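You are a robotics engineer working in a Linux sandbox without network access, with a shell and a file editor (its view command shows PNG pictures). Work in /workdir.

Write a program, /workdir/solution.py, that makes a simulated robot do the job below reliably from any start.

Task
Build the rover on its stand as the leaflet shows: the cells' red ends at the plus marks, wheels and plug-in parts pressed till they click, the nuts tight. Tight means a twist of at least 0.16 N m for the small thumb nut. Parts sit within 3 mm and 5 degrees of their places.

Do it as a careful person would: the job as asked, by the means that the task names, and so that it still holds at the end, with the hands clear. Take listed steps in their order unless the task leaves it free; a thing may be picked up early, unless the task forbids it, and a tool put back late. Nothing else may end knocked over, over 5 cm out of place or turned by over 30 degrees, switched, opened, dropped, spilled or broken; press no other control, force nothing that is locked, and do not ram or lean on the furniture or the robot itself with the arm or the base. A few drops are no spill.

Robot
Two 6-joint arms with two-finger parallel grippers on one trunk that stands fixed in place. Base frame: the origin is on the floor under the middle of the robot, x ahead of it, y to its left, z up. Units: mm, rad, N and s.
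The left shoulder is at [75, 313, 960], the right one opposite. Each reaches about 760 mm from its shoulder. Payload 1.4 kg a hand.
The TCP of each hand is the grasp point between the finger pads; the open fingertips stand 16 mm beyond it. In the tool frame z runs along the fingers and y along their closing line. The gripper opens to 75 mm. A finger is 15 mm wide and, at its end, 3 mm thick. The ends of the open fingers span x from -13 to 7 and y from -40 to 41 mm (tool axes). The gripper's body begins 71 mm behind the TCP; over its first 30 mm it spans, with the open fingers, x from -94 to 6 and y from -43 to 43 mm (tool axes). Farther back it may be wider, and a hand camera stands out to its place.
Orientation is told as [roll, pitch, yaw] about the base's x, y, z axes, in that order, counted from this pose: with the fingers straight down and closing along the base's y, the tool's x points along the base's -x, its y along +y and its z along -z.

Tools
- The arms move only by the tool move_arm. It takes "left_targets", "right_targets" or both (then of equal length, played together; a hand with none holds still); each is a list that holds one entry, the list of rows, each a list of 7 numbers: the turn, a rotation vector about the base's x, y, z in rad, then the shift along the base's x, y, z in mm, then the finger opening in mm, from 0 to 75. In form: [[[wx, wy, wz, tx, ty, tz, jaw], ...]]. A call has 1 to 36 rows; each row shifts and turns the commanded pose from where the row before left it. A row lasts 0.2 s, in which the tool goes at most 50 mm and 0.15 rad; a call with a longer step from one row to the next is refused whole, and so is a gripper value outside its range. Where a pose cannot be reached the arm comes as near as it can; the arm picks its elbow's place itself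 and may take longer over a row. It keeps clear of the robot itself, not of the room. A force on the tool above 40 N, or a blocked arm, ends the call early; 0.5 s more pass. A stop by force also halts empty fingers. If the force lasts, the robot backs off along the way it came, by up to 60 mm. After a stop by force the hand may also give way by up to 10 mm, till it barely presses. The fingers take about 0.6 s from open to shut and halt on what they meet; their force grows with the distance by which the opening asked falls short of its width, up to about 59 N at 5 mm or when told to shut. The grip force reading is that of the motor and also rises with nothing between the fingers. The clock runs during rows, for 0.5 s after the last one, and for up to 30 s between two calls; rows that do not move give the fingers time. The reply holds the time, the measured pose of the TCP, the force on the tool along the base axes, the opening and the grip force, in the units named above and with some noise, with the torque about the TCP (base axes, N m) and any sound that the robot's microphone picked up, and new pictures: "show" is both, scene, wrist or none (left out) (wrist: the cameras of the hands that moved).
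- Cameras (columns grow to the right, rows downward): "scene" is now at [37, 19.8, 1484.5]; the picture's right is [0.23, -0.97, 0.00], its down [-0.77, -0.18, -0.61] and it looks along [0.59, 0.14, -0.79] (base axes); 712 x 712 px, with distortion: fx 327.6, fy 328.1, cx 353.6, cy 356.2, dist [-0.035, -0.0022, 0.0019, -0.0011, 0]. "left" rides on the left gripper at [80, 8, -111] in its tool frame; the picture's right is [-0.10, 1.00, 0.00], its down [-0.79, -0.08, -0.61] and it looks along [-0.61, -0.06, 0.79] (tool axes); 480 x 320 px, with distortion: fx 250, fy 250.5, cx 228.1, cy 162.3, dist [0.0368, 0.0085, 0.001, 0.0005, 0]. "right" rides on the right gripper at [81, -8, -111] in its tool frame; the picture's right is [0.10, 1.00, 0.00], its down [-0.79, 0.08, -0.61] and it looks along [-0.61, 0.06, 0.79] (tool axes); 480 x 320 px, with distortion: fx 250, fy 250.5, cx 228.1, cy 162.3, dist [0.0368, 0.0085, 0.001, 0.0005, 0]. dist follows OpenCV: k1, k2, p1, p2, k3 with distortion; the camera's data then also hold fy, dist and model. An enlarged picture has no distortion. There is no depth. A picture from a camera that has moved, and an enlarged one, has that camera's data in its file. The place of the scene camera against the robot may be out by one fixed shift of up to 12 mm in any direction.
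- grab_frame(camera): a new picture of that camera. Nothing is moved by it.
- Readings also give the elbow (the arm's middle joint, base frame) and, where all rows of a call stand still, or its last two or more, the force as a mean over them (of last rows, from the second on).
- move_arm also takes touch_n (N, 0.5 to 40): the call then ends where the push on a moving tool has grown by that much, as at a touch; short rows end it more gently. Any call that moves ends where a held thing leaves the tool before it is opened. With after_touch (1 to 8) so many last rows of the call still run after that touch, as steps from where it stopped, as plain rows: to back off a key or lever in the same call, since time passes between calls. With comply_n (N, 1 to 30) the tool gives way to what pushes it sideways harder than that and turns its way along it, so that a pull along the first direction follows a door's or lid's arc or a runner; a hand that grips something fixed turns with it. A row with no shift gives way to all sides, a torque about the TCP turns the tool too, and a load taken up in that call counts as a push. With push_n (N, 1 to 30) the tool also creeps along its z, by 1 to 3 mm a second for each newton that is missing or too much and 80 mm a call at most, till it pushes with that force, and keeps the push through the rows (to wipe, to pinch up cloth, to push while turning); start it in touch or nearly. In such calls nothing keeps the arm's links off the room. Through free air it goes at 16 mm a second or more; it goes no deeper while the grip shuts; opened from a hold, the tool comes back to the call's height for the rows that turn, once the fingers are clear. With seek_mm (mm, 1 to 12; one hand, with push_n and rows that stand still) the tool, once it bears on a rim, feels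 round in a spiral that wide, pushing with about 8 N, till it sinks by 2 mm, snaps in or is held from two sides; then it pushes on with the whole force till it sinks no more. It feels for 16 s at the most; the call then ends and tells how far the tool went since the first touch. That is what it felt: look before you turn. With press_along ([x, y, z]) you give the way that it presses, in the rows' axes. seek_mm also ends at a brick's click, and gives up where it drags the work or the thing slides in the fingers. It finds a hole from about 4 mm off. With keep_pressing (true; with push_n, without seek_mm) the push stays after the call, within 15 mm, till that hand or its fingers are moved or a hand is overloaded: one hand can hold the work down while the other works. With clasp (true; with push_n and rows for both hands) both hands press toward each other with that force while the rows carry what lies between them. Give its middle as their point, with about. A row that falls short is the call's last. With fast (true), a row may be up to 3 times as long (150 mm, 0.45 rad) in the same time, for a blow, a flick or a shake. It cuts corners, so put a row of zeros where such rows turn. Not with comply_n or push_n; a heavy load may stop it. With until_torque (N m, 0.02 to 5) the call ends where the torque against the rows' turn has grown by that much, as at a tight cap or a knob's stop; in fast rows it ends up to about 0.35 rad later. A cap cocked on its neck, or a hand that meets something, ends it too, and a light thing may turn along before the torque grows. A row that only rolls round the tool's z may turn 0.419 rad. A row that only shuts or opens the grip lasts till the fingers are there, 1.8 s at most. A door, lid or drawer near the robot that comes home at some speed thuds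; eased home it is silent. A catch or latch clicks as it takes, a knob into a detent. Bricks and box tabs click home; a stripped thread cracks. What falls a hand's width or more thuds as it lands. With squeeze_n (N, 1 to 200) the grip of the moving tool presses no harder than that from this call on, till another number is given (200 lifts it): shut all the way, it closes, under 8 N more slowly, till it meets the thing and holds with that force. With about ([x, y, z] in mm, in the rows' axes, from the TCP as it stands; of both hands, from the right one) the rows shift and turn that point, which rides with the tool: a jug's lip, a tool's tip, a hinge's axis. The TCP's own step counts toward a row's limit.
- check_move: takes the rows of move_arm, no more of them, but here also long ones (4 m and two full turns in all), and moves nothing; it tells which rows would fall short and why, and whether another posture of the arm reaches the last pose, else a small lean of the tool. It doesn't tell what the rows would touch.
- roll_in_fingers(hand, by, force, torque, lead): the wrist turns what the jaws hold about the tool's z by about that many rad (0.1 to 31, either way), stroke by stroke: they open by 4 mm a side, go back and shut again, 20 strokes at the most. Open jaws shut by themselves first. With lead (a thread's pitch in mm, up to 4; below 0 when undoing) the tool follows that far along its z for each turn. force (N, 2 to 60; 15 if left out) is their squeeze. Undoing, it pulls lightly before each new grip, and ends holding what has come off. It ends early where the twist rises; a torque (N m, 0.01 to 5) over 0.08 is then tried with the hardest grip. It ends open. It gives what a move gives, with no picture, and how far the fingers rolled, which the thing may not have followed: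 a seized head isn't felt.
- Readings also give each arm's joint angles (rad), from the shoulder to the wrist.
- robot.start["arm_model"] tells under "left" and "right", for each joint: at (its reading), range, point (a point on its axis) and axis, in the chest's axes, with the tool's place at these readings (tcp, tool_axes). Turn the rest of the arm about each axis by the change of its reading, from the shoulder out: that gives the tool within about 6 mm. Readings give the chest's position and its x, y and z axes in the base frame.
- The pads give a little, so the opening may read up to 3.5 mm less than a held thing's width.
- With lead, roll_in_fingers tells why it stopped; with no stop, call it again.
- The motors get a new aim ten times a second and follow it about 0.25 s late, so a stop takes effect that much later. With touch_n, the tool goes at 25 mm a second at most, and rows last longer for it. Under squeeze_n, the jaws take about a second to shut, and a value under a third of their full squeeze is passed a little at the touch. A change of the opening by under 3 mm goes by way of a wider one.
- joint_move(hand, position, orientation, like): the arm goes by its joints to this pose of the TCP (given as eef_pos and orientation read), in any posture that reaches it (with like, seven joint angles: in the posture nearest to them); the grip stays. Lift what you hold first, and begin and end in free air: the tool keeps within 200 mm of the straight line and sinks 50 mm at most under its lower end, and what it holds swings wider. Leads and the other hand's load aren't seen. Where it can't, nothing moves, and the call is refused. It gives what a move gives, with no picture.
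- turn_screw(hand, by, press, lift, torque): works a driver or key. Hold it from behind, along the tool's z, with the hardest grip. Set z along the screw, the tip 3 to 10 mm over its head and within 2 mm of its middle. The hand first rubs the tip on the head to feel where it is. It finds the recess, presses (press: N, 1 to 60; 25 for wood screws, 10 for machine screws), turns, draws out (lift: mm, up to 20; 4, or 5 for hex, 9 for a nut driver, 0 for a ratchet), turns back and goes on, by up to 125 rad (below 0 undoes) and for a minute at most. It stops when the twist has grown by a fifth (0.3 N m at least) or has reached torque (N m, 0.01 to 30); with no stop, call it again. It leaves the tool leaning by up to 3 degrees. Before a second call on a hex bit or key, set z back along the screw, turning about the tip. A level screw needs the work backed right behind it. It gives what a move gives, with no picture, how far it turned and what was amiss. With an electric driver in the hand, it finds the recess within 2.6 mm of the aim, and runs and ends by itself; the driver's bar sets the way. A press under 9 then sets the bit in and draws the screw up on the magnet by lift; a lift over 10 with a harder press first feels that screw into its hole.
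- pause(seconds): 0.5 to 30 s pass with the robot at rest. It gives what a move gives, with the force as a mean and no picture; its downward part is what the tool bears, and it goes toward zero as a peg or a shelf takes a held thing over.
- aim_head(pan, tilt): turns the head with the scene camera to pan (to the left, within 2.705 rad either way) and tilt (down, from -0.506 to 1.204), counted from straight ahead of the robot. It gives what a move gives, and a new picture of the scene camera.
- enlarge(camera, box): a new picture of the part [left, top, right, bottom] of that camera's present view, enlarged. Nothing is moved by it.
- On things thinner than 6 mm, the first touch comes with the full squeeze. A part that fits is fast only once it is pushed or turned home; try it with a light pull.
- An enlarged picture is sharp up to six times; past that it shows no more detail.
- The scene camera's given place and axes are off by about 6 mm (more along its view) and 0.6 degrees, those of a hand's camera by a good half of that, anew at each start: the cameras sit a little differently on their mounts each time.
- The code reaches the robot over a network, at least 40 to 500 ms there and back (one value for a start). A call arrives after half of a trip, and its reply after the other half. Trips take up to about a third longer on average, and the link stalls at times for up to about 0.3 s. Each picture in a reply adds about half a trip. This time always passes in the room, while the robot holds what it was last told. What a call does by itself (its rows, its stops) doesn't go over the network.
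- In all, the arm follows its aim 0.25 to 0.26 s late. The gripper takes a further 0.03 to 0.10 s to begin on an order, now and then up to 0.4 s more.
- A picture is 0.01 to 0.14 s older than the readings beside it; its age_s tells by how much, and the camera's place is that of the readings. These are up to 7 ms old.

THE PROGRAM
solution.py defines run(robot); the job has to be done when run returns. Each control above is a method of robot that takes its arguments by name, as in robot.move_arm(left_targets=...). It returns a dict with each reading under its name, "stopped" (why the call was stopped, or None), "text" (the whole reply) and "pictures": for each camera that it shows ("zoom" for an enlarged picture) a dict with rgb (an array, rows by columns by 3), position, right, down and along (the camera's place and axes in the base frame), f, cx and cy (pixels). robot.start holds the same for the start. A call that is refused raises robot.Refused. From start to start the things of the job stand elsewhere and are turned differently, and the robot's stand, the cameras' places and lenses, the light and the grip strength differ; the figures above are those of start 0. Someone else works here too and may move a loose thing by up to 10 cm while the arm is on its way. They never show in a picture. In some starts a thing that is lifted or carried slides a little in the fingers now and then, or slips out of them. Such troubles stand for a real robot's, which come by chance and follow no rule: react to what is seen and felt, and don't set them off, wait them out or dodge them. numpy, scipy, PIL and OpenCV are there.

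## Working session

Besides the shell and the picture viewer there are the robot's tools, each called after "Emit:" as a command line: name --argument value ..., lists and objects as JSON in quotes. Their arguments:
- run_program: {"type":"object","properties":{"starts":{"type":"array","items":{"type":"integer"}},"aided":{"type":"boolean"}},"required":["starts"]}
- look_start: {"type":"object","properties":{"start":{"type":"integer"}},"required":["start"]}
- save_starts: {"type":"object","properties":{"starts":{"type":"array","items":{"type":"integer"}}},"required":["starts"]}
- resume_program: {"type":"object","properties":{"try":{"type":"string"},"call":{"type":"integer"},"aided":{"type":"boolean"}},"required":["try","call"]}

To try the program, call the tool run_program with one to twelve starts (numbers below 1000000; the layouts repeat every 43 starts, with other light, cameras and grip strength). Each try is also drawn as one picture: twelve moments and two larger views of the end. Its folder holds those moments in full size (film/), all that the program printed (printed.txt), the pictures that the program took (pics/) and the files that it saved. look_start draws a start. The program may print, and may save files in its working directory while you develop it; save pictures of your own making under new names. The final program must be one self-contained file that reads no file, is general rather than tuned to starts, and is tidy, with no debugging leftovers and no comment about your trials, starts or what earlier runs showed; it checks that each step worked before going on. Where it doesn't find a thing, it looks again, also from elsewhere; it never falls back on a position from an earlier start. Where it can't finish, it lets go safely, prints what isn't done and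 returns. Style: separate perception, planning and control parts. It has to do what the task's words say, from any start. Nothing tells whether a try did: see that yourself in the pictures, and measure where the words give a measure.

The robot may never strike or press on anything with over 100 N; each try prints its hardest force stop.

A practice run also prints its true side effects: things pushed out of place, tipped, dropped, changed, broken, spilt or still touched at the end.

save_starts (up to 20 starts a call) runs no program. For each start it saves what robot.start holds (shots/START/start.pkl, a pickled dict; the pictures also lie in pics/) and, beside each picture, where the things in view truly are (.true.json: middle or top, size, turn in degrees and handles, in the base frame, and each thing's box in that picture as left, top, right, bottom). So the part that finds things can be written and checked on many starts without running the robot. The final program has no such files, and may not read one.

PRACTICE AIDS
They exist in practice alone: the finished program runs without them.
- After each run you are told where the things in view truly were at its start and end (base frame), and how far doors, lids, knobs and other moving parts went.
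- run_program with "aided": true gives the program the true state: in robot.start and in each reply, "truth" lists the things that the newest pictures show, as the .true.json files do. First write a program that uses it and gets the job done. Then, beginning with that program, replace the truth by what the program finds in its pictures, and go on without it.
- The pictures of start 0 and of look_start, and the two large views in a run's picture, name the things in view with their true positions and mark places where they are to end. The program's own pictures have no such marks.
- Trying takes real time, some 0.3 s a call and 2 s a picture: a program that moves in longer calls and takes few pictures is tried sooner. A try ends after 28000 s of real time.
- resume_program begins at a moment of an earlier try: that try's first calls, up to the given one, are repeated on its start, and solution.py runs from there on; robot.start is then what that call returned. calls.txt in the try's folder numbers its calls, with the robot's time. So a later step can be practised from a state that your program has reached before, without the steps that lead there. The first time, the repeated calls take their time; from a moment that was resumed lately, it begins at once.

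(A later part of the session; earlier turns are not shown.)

View /workdir/tmp/a.png

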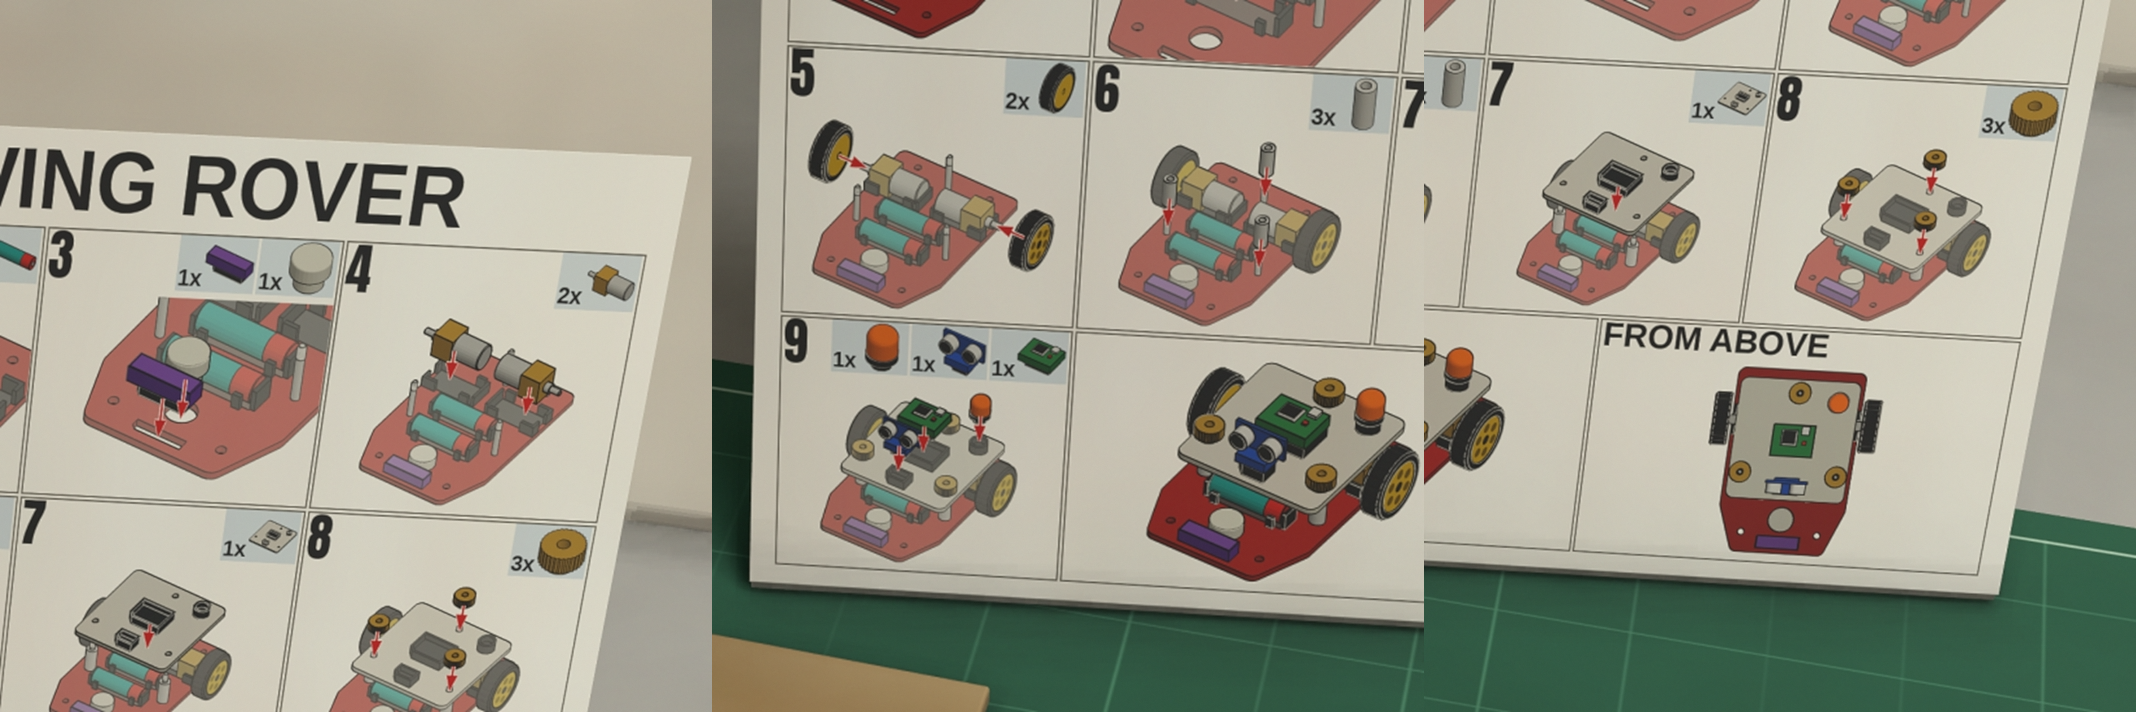

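View /workdir/tmp/b.png

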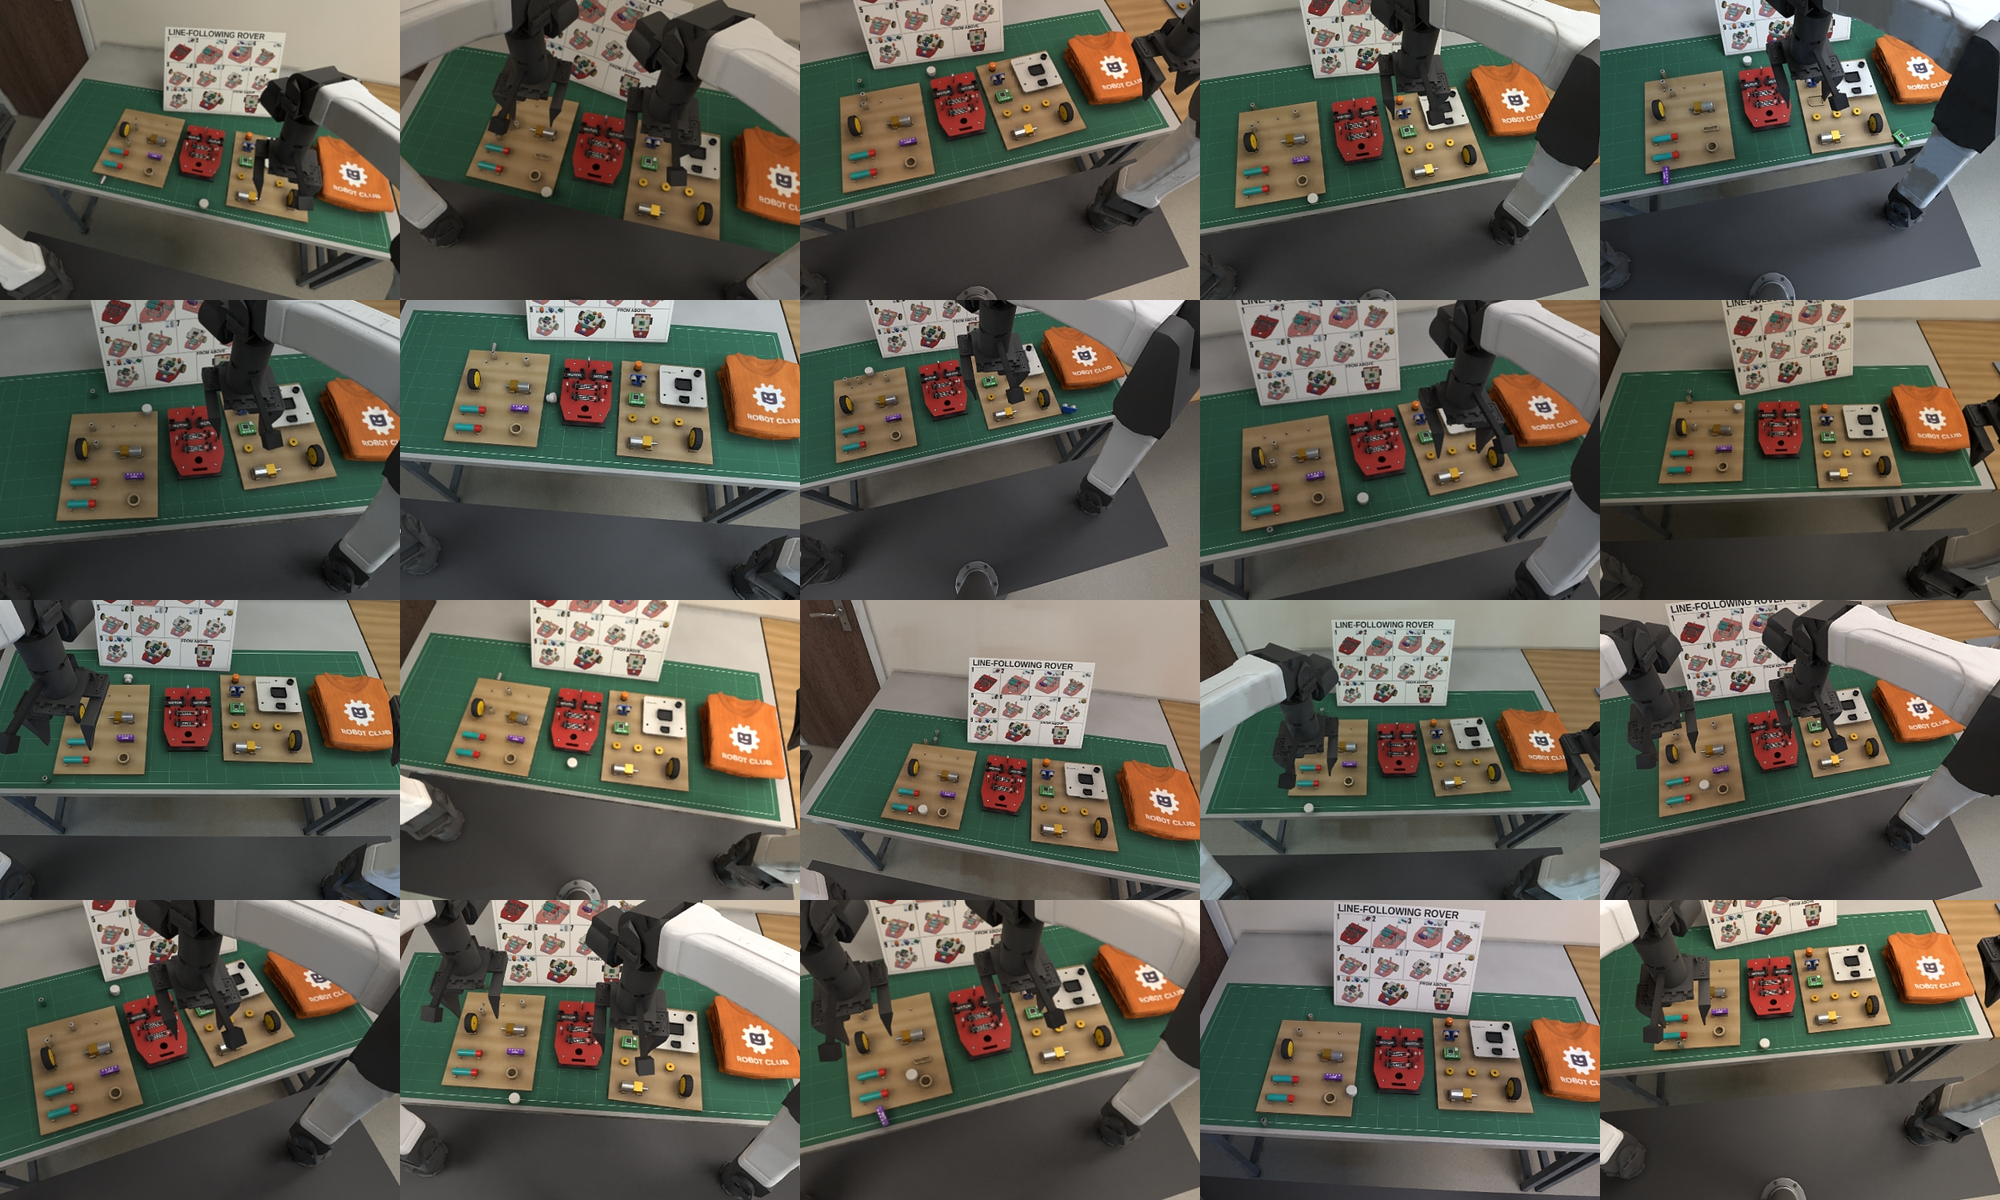

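```bash
cd /workdir; cat > tmp/tab.py <<'EOF'
import json,pickle,sys
for s in range(20):
    th={}
    for c in ('scene','left','right'):
        for t in json.load(open(f'shots/{s}/pics/000_{c}.true.json'))['things']:
            th[(t['name'],tuple(t['centre']))]=t
    d=pickle.load(open(f'shots/{s}/start.pkl','rb'))
    p=d['pictures']['scene']
    print('--',s,'cam',p['position'],'f',p['f'],p['rgb'].shape,'chest',d['chest position'],'L',d['left_eef_pos'],'R',d['right_eef_pos'],'hand f',d['pictures']['left']['f'],d['pictures']['right']['f'])
    out=[]
    for k in sorted(th):
        t=th[k]
        if t['name'] in('small thumb nut','rover cell','drive wheel','gear motor'): continue
        out.append(f"{t['name']} {[int(x) for x in t['centre']]} y{int(t['yaw'])} t{t['tilt']}")
    print('   '+'; '.join(out))
EOF
python3 tmp/tab.py
```

```text
-- 0 cam [  37.    19.8 1484.5] f 327.6 (712, 712, 3) chest [-0.0, 0.1, 960.0] L [230.2, 497.7, 1024.0] R [318.4, -101.2, 981.6] hand f 250.0 250.0
   ball caster [378, 35, 753] y147 t0; control module [557, -75, 760] y-90 t0; line sensor [507, 223, 760] y-91 t0; rover deck [612, -198, 769] y-90 t0; spacer [390, 364, 746] y-93 t90; spacer [539, 327, 764] y66 t0; spacer [617, 326, 764] y-12 t0
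-- 1 cam [  20.5   14.7 1467.7] f 348.1 (712, 712, 3) chest [0.1, -0.0, 960.1] L [292.4, 164.2, 984.8] R [264.3, -74.0, 984.5] hand f 250.0 250.0
   ball caster [209, 134, 763] y-45 t0; control module [349, -113, 760] y-90 t0; distance sensor [407, -113, 767] y-90 t0; rover deck [404, -236, 769] y-90 t0; spacer [335, 310, 764] y-83 t0; spacer [383, 269, 764] y7 t0; spacer [504, 308, 764] y8 t0
-- 2 cam [  19.3  -16.2 1467. ] f 355.5 (712, 712, 3) chest [-0.1, -0.1, 959.9] L [272.3, 449.7, 1026.9] R [251.7, -478.9, 983.2] hand f 250.0 250.0
   ball caster [606, -19, 753] y-17 t0; control module [462, -209, 760] y-87 t0; line sensor [381, 85, 760] y-91 t0; rover deck [523, -329, 769] y-87 t0; spacer [526, 188, 764] y86 t0; spacer [559, 189, 764] y91 t0; spacer [618, 197, 754] y-73 t0
-- 3 cam [  20.6  -11.1 1467.2] f 340.2 (712, 712, 3) chest [0.0, 0.2, 960.0] L [255.7, 471.4, 984.2] R [308.5, -134.8, 986.6] hand f 250.0 250.0
   ball caster [232, 122, 753] y17 t0; control module [381, -167, 760] y-89 t0; line sensor [345, 145, 760] y-90 t0; rover deck [438, -289, 769] y-89 t0; spacer [472, 277, 764] y-118 t0; spacer [500, 150, 764] y-90 t0; spacer [555, 282, 754] y-91 t0
-- 4 cam [  17.3  -11.5 1464.9] f 351.1 (712, 712, 3) chest [0.1, 0.0, 959.8] L [273.2, 447.3, 1025.7] R [303.3, -139.3, 984.2] hand f 250.0 250.0
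   ball caster [610, -42, 753] y102 t0; control module [267, -430, 751] y-155 t5; line sensor [279, 222, 755] y174 t19; rover deck [481, -345, 769] y-92 t0; spacer [529, 193, 764] y-163 t0; spacer [565, 216, 764] y-173 t0; spacer [611, 219, 754] y125 t0
-- 5 cam [  25.9   -5.9 1471. ] f 386.0 (712, 712, 3) chest [0.0, -0.2, 959.9] L [267.9, 451.2, 982.0] R [305.7, -134.3, 984.4] hand f 250.0 250.0
   ball caster [519, 47, 763] y106 t0; control module [438, -215, 760] y-87 t0; line sensor [328, 86, 760] y-93 t0; rover deck [499, -335, 769] y-87 t0; spacer [425, 181, 764] y12 t0; spacer [480, 195, 764] y-127 t0; spacer [599, 199, 754] y112 t0
-- 6 cam [  20.8    5.2 1466.8] f 390.9 (712, 712, 3) chest [-0.1, -0.1, 960.1] L [243.1, 485.6, 984.1] R [278.1, -440.0, 985.1] hand f 250.0 250.0
   ball caster [492, 121, 752] y-18 t71; control module [500, -111, 760] y-91 t0; line sensor [445, 195, 760] y-90 t0; rover deck [552, -235, 769] y-91 t0; spacer [600, 200, 764] y-90 t0; spacer [616, 298, 764] y-109 t0; spacer [660, 313, 746] y-137 t90
-- 7 cam [  15.3  -15.  1464.1] f 323.2 (712, 712, 3) chest [0.1, -0.2, 959.9] L [266.5, 461.8, 1027.8] R [309.5, -125.7, 1004.6] hand f 250.0 250.0
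   ball caster [637, 203, 763] y-176 t0; control module [507, -175, 760] y-90 t0; line sensor [445, 145, 760] y-90 t0; rover deck [562, -298, 769] y-90 t0; spacer [600, 150, 764] y-90 t0; spacer [613, 241, 764] y-91 t0; spacer [619, 280, 764] y-24 t0
-- 8 cam [  32.2  -17.1 1478.5] f 404.5 (712, 712, 3) chest [-0.0, 0.0, 959.9] L [286.4, 426.4, 982.3] R [319.6, -234.8, 984.6] hand f 250.0 250.0
   ball caster [363, -59, 753] y-104 t0; control module [504, -263, 760] y-88 t0; line sensor [445, 45, 760] y-90 t0; rover deck [562, -385, 769] y-88 t0; spacer [329, 160, 754] y174 t0; spacer [503, 146, 764] y172 t0; spacer [559, 139, 764] y-93 t0
-- 9 cam [  30.5   -3.2 1475. ] f 338.5 (712, 712, 3) chest [0.2, -0.1, 959.9] L [250.8, 472.8, 1024.9] R [269.9, -451.1, 982.3] hand f 250.0 250.0
   ball caster [596, 108, 763] y-84 t0; control module [476, -173, 760] y-90 t0; line sensor [445, 145, 760] y-90 t0; rover deck [530, -296, 769] y-90 t0; spacer [527, 242, 764] y61 t0; spacer [639, 275, 764] y-122 t0; spacer [676, 279, 754] y19 t0
-- 10 cam [2.7900e+01 1.3000e+00 1.4726e+03] f 376.6 (712, 712, 3) chest [-0.1, -0.0, 960.1] L [283.9, 180.0, 1029.2] R [270.5, -447.7, 982.4] hand f 250.0 250.0
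   ball caster [663, 159, 752] y79 t71; control module [547, -169, 760] y-92 t0; distance sensor [605, -170, 767] y-92 t0; line sensor [445, 145, 760] y-90 t0; rover deck [598, -293, 769] y-92 t0; spacer [326, 340, 754] y118 t0; spacer [576, 249, 764] y-35 t0
-- 11 cam [  19.5   10.  1466.3] f 338.4 (712, 712, 3) chest [0.1, 0.1, 960.1] L [213.2, 510.2, 1027.9] R [297.5, -405.8, 988.6] hand f 250.0 250.0
   ball caster [279, 67, 753] y120 t0; control module [408, -59, 760] y-89 t0; line sensor [325, 236, 760] y-91 t0; rover deck [466, -181, 769] y-89 t0; spacer [407, 332, 764] y-168 t0; spacer [482, 298, 764] y-91 t0; spacer [543, 353, 746] y-93 t90
-- 12 cam [  42.    16.  1489.8] f 330.9 (712, 712, 3) chest [-0.0, -0.1, 959.9] L [229.5, 497.6, 983.0] R [287.2, -425.9, 981.9] hand f 250.0 250.0
   ball caster [375, 249, 763] y94 t0; control module [509, -111, 760] y-88 t0; line sensor [440, 191, 760] y-89 t0; rover deck [569, -232, 769] y-88 t0; spacer [646, 330, 754] y110 t0; spacer [660, 296, 754] y-51 t0; spacer [698, 301, 754] y74 t0
-- 13 cam [ 3.4900e+01 -7.0000e-01  1.4794e+03] f 324.7 (712, 712, 3) chest [0.1, 0.0, 960.0] L [306.5, 136.2, 985.0] R [260.7, -464.4, 982.6] hand f 250.0 250.0
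   ball caster [312, 195, 753] y41 t0; control module [510, -216, 760] y-87 t0; line sensor [455, 83, 760] y-91 t0; rover deck [572, -335, 769] y-87 t0; spacer [511, 184, 764] y31 t0; spacer [612, 206, 764] y-91 t0; spacer [693, 195, 754] y-172 t0
-- 14 cam [  24.7  -13.8 1470.9] f 326.2 (712, 712, 3) chest [0.2, -0.0, 959.9] L [304.0, 145.7, 984.9] R [301.3, -143.0, 986.6] hand f 250.0 250.0
   ball caster [305, 144, 763] y-113 t0; control module [432, -214, 760] y-91 t0; line sensor [345, 95, 760] y-90 t0; rover deck [484, -338, 769] y-91 t0; spacer [484, 222, 764] y-168 t0; spacer [500, 100, 764] y-90 t0; spacer [560, 206, 754] y42 t0
-- 15 cam [  24.   -24.1 1472.7] f 400.6 (712, 712, 3) chest [-0.0, 0.1, 960.1] L [282.5, 429.3, 982.5] R [288.3, -165.9, 1016.2] hand f 250.0 250.0
   ball caster [627, -51, 753] y-106 t0; control module [482, -265, 760] y-86 t0; line sensor [383, 19, 760] y-90 t0; rover deck [545, -384, 769] y-86 t0; spacer [510, 148, 764] y165 t0; spacer [538, 83, 764] y-90 t0; spacer [653, 150, 754] y-57 t0
-- 16 cam [  24.1    5.3 1469.5] f 356.3 (712, 712, 3) chest [0.1, 0.1, 959.9] L [326.3, 225.4, 984.3] R [266.1, -64.2, 984.6] hand f 250.0 250.0
   ball caster [219, 178, 753] y158 t0; control module [395, -112, 760] y-94 t0; line sensor [345, 195, 760] y-90 t0; rover deck [441, -239, 769] y-94 t0; spacer [466, 312, 764] y-1 t0; spacer [500, 200, 764] y-90 t0; spacer [567, 332, 754] y-80 t0
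-- 17 cam [  20.2  -17.7 1468.1] f 390.1 (712, 712, 3) chest [-0.1, 0.1, 960.1] L [315.2, 114.5, 984.1] R [290.2, -165.6, 984.6] hand f 250.0 250.0
   ball caster [306, 74, 763] y110 t0; control module [401, -267, 760] y-93 t0; line sensor [230, 157, 755] y11 t20; rover deck [450, -392, 769] y-93 t0; spacer [507, 177, 764] y-55 t0; spacer [568, 179, 754] y50 t0; spacer [598, 146, 754] y127 t0
-- 18 cam [  36.     4.3 1480.8] f 397.5 (712, 712, 3) chest [-0.2, 0.0, 959.9] L [250.2, 474.8, 1023.3] R [271.9, -449.3, 984.6] hand f 250.0 250.0
   ball caster [405, 93, 763] y-5 t0; control module [539, -171, 760] y-90 t0; line sensor [445, 145, 760] y-90 t0; rover deck [594, -294, 769] y-90 t0; spacer [317, 296, 754] y-180 t0; spacer [588, 262, 764] y-30 t0; spacer [652, 242, 754] y-45 t0
-- 19 cam [  19.9   -6.6 1466.3] f 353.4 (712, 712, 3) chest [-0.1, 0.1, 960.1] L [294.6, 157.5, 984.7] R [266.1, -461.1, 1019.6] hand f 250.0 250.0
   ball caster [332, 10, 753] y55 t0; control module [520, -157, 760] y-89 t0; line sensor [442, 130, 760] y-92 t0; rover deck [577, -279, 769] y-89 t0; spacer [350, 239, 764] y-126 t0; spacer [511, 230, 764] y-149 t0; spacer [566, 229, 764] y-166 t0
```

```bash
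cd /workdir; mkdir -p dev; cat > dev/base.py <<'EOF'
import numpy as np, pickle, time
from scipy.spatial.transform import Rotation as Rot
R0=np.diag([-1.,1,-1])
def rpy(r,p,y): return Rot.from_euler('xyz',[r,p,y]).as_matrix()@R0
class Arm:
    def __init__(s,robot,side,r=None):
        s.robot=robot; s.side=side; s.read(r or robot.start); s.cp=s.p.copy(); s.cR=s.R.copy(); s.jaw=75
    def read(s,r):
        s.r=r; s.p=np.array(r[s.side+'_eef_pos']); s.R=rpy(*r[s.side+'_orientation']); s.F=np.array(r[s.side+'_wrist_force']); s.q=r[s.side+'_joint angles']
    def rows(s,rows,**k):
        k.setdefault('show','none')
        r=s.robot.move_arm(**{s.side+'_targets':[[[float(x) for x in row] for row in rows]]},**k); s.read(r); return r
    def rel(s,d,w=(0,0,0),jaw=None,step=30,hold=0,**k):
        if jaw is not None: s.jaw=jaw
        d=np.array(d,float); w=np.array(w,float)
        n=int(max(1,np.ceil(np.linalg.norm(d)/step),np.ceil(np.linalg.norm(w)/0.14)))
        return s.rows([[*(w/n),*(d/n),s.jaw]]*n+[[0]*6+[s.jaw]]*hold,**k)
    def goto(s,p,R,**k):
        return s.rel(np.array(p)-s.p,Rot.from_matrix(R@s.R.T).as_rotvec(),**k)
EOF
cat > solution.py <<'EOF'
import sys,os,time; sys.path.insert(0,'/workdir/dev')
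from base import *
def run(robot):
    print(os.getcwd(), os.cpu_count())
    t0=time.time()
    A=Arm(robot,'right')
    def show(tag):
        r=A.r
        print(tag,r['t'],A.p,r['right_orientation'],A.F,r['right_moment'],A.q,r['stopped'],round(time.time()-t0,1))
    show('start')
    A.goto([450,50,900],rpy(0,0,0)); show('goto'); print(A.r['text'])
    for i in range(3): A.rel([0,0,0]); show('zero')
    A.goto([450,50,900],rpy(0,0,0)); show('goto')
    for ax in range(3):
        for sg in (1,-1):
            for i in range(10):
                d=np.zeros(3); d[ax]=sg*1.5
                A.rel(d); show(f'step {d}')
    for ax in range(3):
        for sg in (1,-1):
            for i in range(6):
                d=np.zeros(3); d[ax]=sg*0.015
                A.rel([0,0,0],d); show(f'rot {d}')
    r=robot.grab_frame(camera='right'); print(time.time()-t0)
    for box in ([0,0,480,320],[120,60,360,220],[200,100,280,180],[100,100,400,140]):
        r=robot.enlarge(camera='right',box=box); p=r['pictures']['zoom']
        print({k:(v.shape if k=='rgb' else v) for k,v in p.items()},r['text'],list(r.keys()),time.time()-t0)
EOF
```

```text
(no output)
```

Emit:
run_program --starts '[6]'

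```text
start 6: the program ran to its end; ended at 110 s after 106 calls; force stops 0; side effects: none; picture: runs/003_start6/film.png
truly, at the start (base frame, mm): gear motor middle [515.0, 215.0, 762.0], turned -91.0 degrees; gear motor middle [373.0, -127.0, 762.0], turned -90.0 degrees; spacer middle [616.0, 298.0, 764.0], turned -109.0 degrees; spacer middle [660.0, 313.0, 746.0], turned -137.0 degrees; spacer middle [600.0, 200.0, 764.0], turned -90.0 degrees; rover deck middle [552.0, -235.0, 769.0], turned -91.0 degrees; rover cell middle [381.0, 320.0, 759.0], turned -90.0 degrees; rover cell middle [436.0, 320.0, 759.0], turned -90.0 degrees; ball caster middle [492.0, 121.0, 752.0], turned -18.0 degrees; line sensor middle [445.0, 195.0, 760.0], turned -90.0 degrees; drive wheel middle [519.0, 330.0, 778.0], turned -180.0 degrees; drive wheel middle [386.0, -253.0, 778.0], turned 179.0 degrees; small thumb nut middle [444.0, -99.0, 756.0], turned -91.0 degrees; small thumb nut middle [442.0, -159.0, 756.0], turned -91.0 degrees; small thumb nut middle [441.0, -219.0, 756.0], turned -91.0 degrees; control module middle [500.0, -111.0, 760.0], turned -91.0 degrees
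truly, at the end (base frame, mm): gear motor middle [515.0, 215.0, 762.0], turned -91.0 degrees; gear motor middle [373.0, -127.0, 762.0], turned -90.0 degrees; spacer middle [616.0, 298.0, 764.0], turned -109.0 degrees; spacer middle [660.0, 313.0, 746.0], turned -137.0 degrees; spacer middle [600.0, 200.0, 764.0], turned -90.0 degrees; rover deck middle [552.0, -235.0, 769.0], turned -91.0 degrees; rover cell middle [381.0, 320.0, 759.0], turned -90.0 degrees; rover cell middle [436.0, 320.0, 759.0], turned -90.0 degrees; ball caster middle [492.0, 121.0, 752.0], turned -18.0 degrees; line sensor middle [445.0, 195.0, 760.0], turned -90.0 degrees; drive wheel middle [519.0, 330.0, 778.0], turned -180.0 degrees; drive wheel middle [386.0, -253.0, 778.0], turned 179.0 degrees; small thumb nut middle [444.0, -99.0, 756.0], turned -91.0 degrees; small thumb nut middle [442.0, -159.0, 756.0], turned -91.0 degrees; small thumb nut middle [441.0, -219.0, 756.0], turned -91.0 degrees; control module middle [500.0, -111.0, 760.0], turned -91.0 degrees
0, 0.801, 1.398, 1.578, 0.539] None 117.6
rot [ 0.     0.    -0.015] 103.7 [414.9 -24.1 906.1] [0.016, -0.035, 0.057] [2.7 1.8 1.8] [-0.02, 0.03, 0.03] [0.611, 0.897, 0.0, 0.822, 1.386, 1.576, 0.553] None 119.9
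rot [ 0.     0.    -0.015] 104.7 [415.6 -23.8 907.2] [0.014, -0.033, 0.044] [-2.2 -1.1 -1.2] [0.02, -0.02, 0.01] [0.611, 0.902, 0.0, 0.808, 1.395, 1.578, 0.565] None 120.9
rot [ 0.     0.    -0.015] 105.7 [415.8 -23.7 907.4] [0.016, -0.035, 0.032] [ 0.5  0.6 -0.5] [0.01, -0.05, 0.03] [0.609, 0.901, 0.0, 0.812, 1.393, 1.578, 0.578] None 122.1
rot [ 0.     0.    -0.015] 106.7 [415.8 -23.5 907.1] [0.016, -0.033, 0.019] [1.5 0.6 0. ] [0.0, -0.01, 0.04] [0.609, 0.899, 0.0, 0.813, 1.393, 1.578, 0.59] None 124.4
rot [ 0.     0.    -0.015] 107.8 [415.6 -24.  906.4] [0.014, -0.031, 0.002] [4.8 3.9 1.7] [-0.01, 0.06, 0.0] [0.607, 0.897, 0.0, 0.82, 1.391, 1.578, 0.606] None 125.5
127.07643556594849
{'position': array([ 331.5,  -33. , 1014.6]), 'right': array([-0.1002,  0.9949,  0.01  ]), 'down': array([0.7702, 0.0711, 0.6338]), 'along': array([ 0.6299,  0.0712, -0.7733]), 'f': 254.5, 'cx': 232.7, 'cy': 162.4, 'age_s': 0.115, 'rgb': (320, 480, 3)} 1.02 times; it has an f, cx and cy of its own ['stopped', 'text', '1.02 times; it has an f, cx and cy of its own', 'pictures'] 129.0163815021515
{'position': array([ 331.5,  -33.1, 1014.6]), 'right': array([-0.1001,  0.9949,  0.01  ]), 'down': array([0.7702, 0.0711, 0.6338]), 'along': array([ 0.6299,  0.0712, -0.7733]), 'f': 503.0, 'cx': 216.8, 'cy': 204.3, 'age_s': 0.106, 'rgb': (320, 480, 3)} 2.01 times; it has an f, cx and cy of its own ['stopped', 'text', '2.01 times; it has an f, cx and cy of its own', 'pictures'] 130.8046476840973
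{'position': array([ 331.5,  -33.1, 1014.6]), 'right': array([-0.1001,  0.9949,  0.01  ]), 'down': array([0.7702, 0.071 , 0.6338]), 'along': array([ 0.6299,  0.0712, -0.7733]), 'f': 1003.4, 'cx': 192.3, 'cy': 249.1, 'age_s': 0.108, 'rgb': (320, 480, 3)} 4.01 times; it has an f, cx and cy of its own ['stopped', 'text', '4.01 times; it has an f, cx and cy of its own', 'pictures'] 132.17060470581055
{'position': array([ 331.5,  -33.1, 1014.6]), 'right': array([-0.1001,  0.995 ,  0.01  ]), 'down': array([0.7702, 0.071 , 0.6338]), 'along': array([ 0.6299,  0.0711, -0.7733]), 'f': 406.1, 'cx': 206.1, 'cy': 228.1, 'age_s': 0.1, 'rgb': (320, 480, 3)} 1.62 times; it has an f, cx and cy of its own ['stopped', 'text', '1.62 times; it has an f, cx and cy of its own', 'pictures'] 133.8383059501648
```

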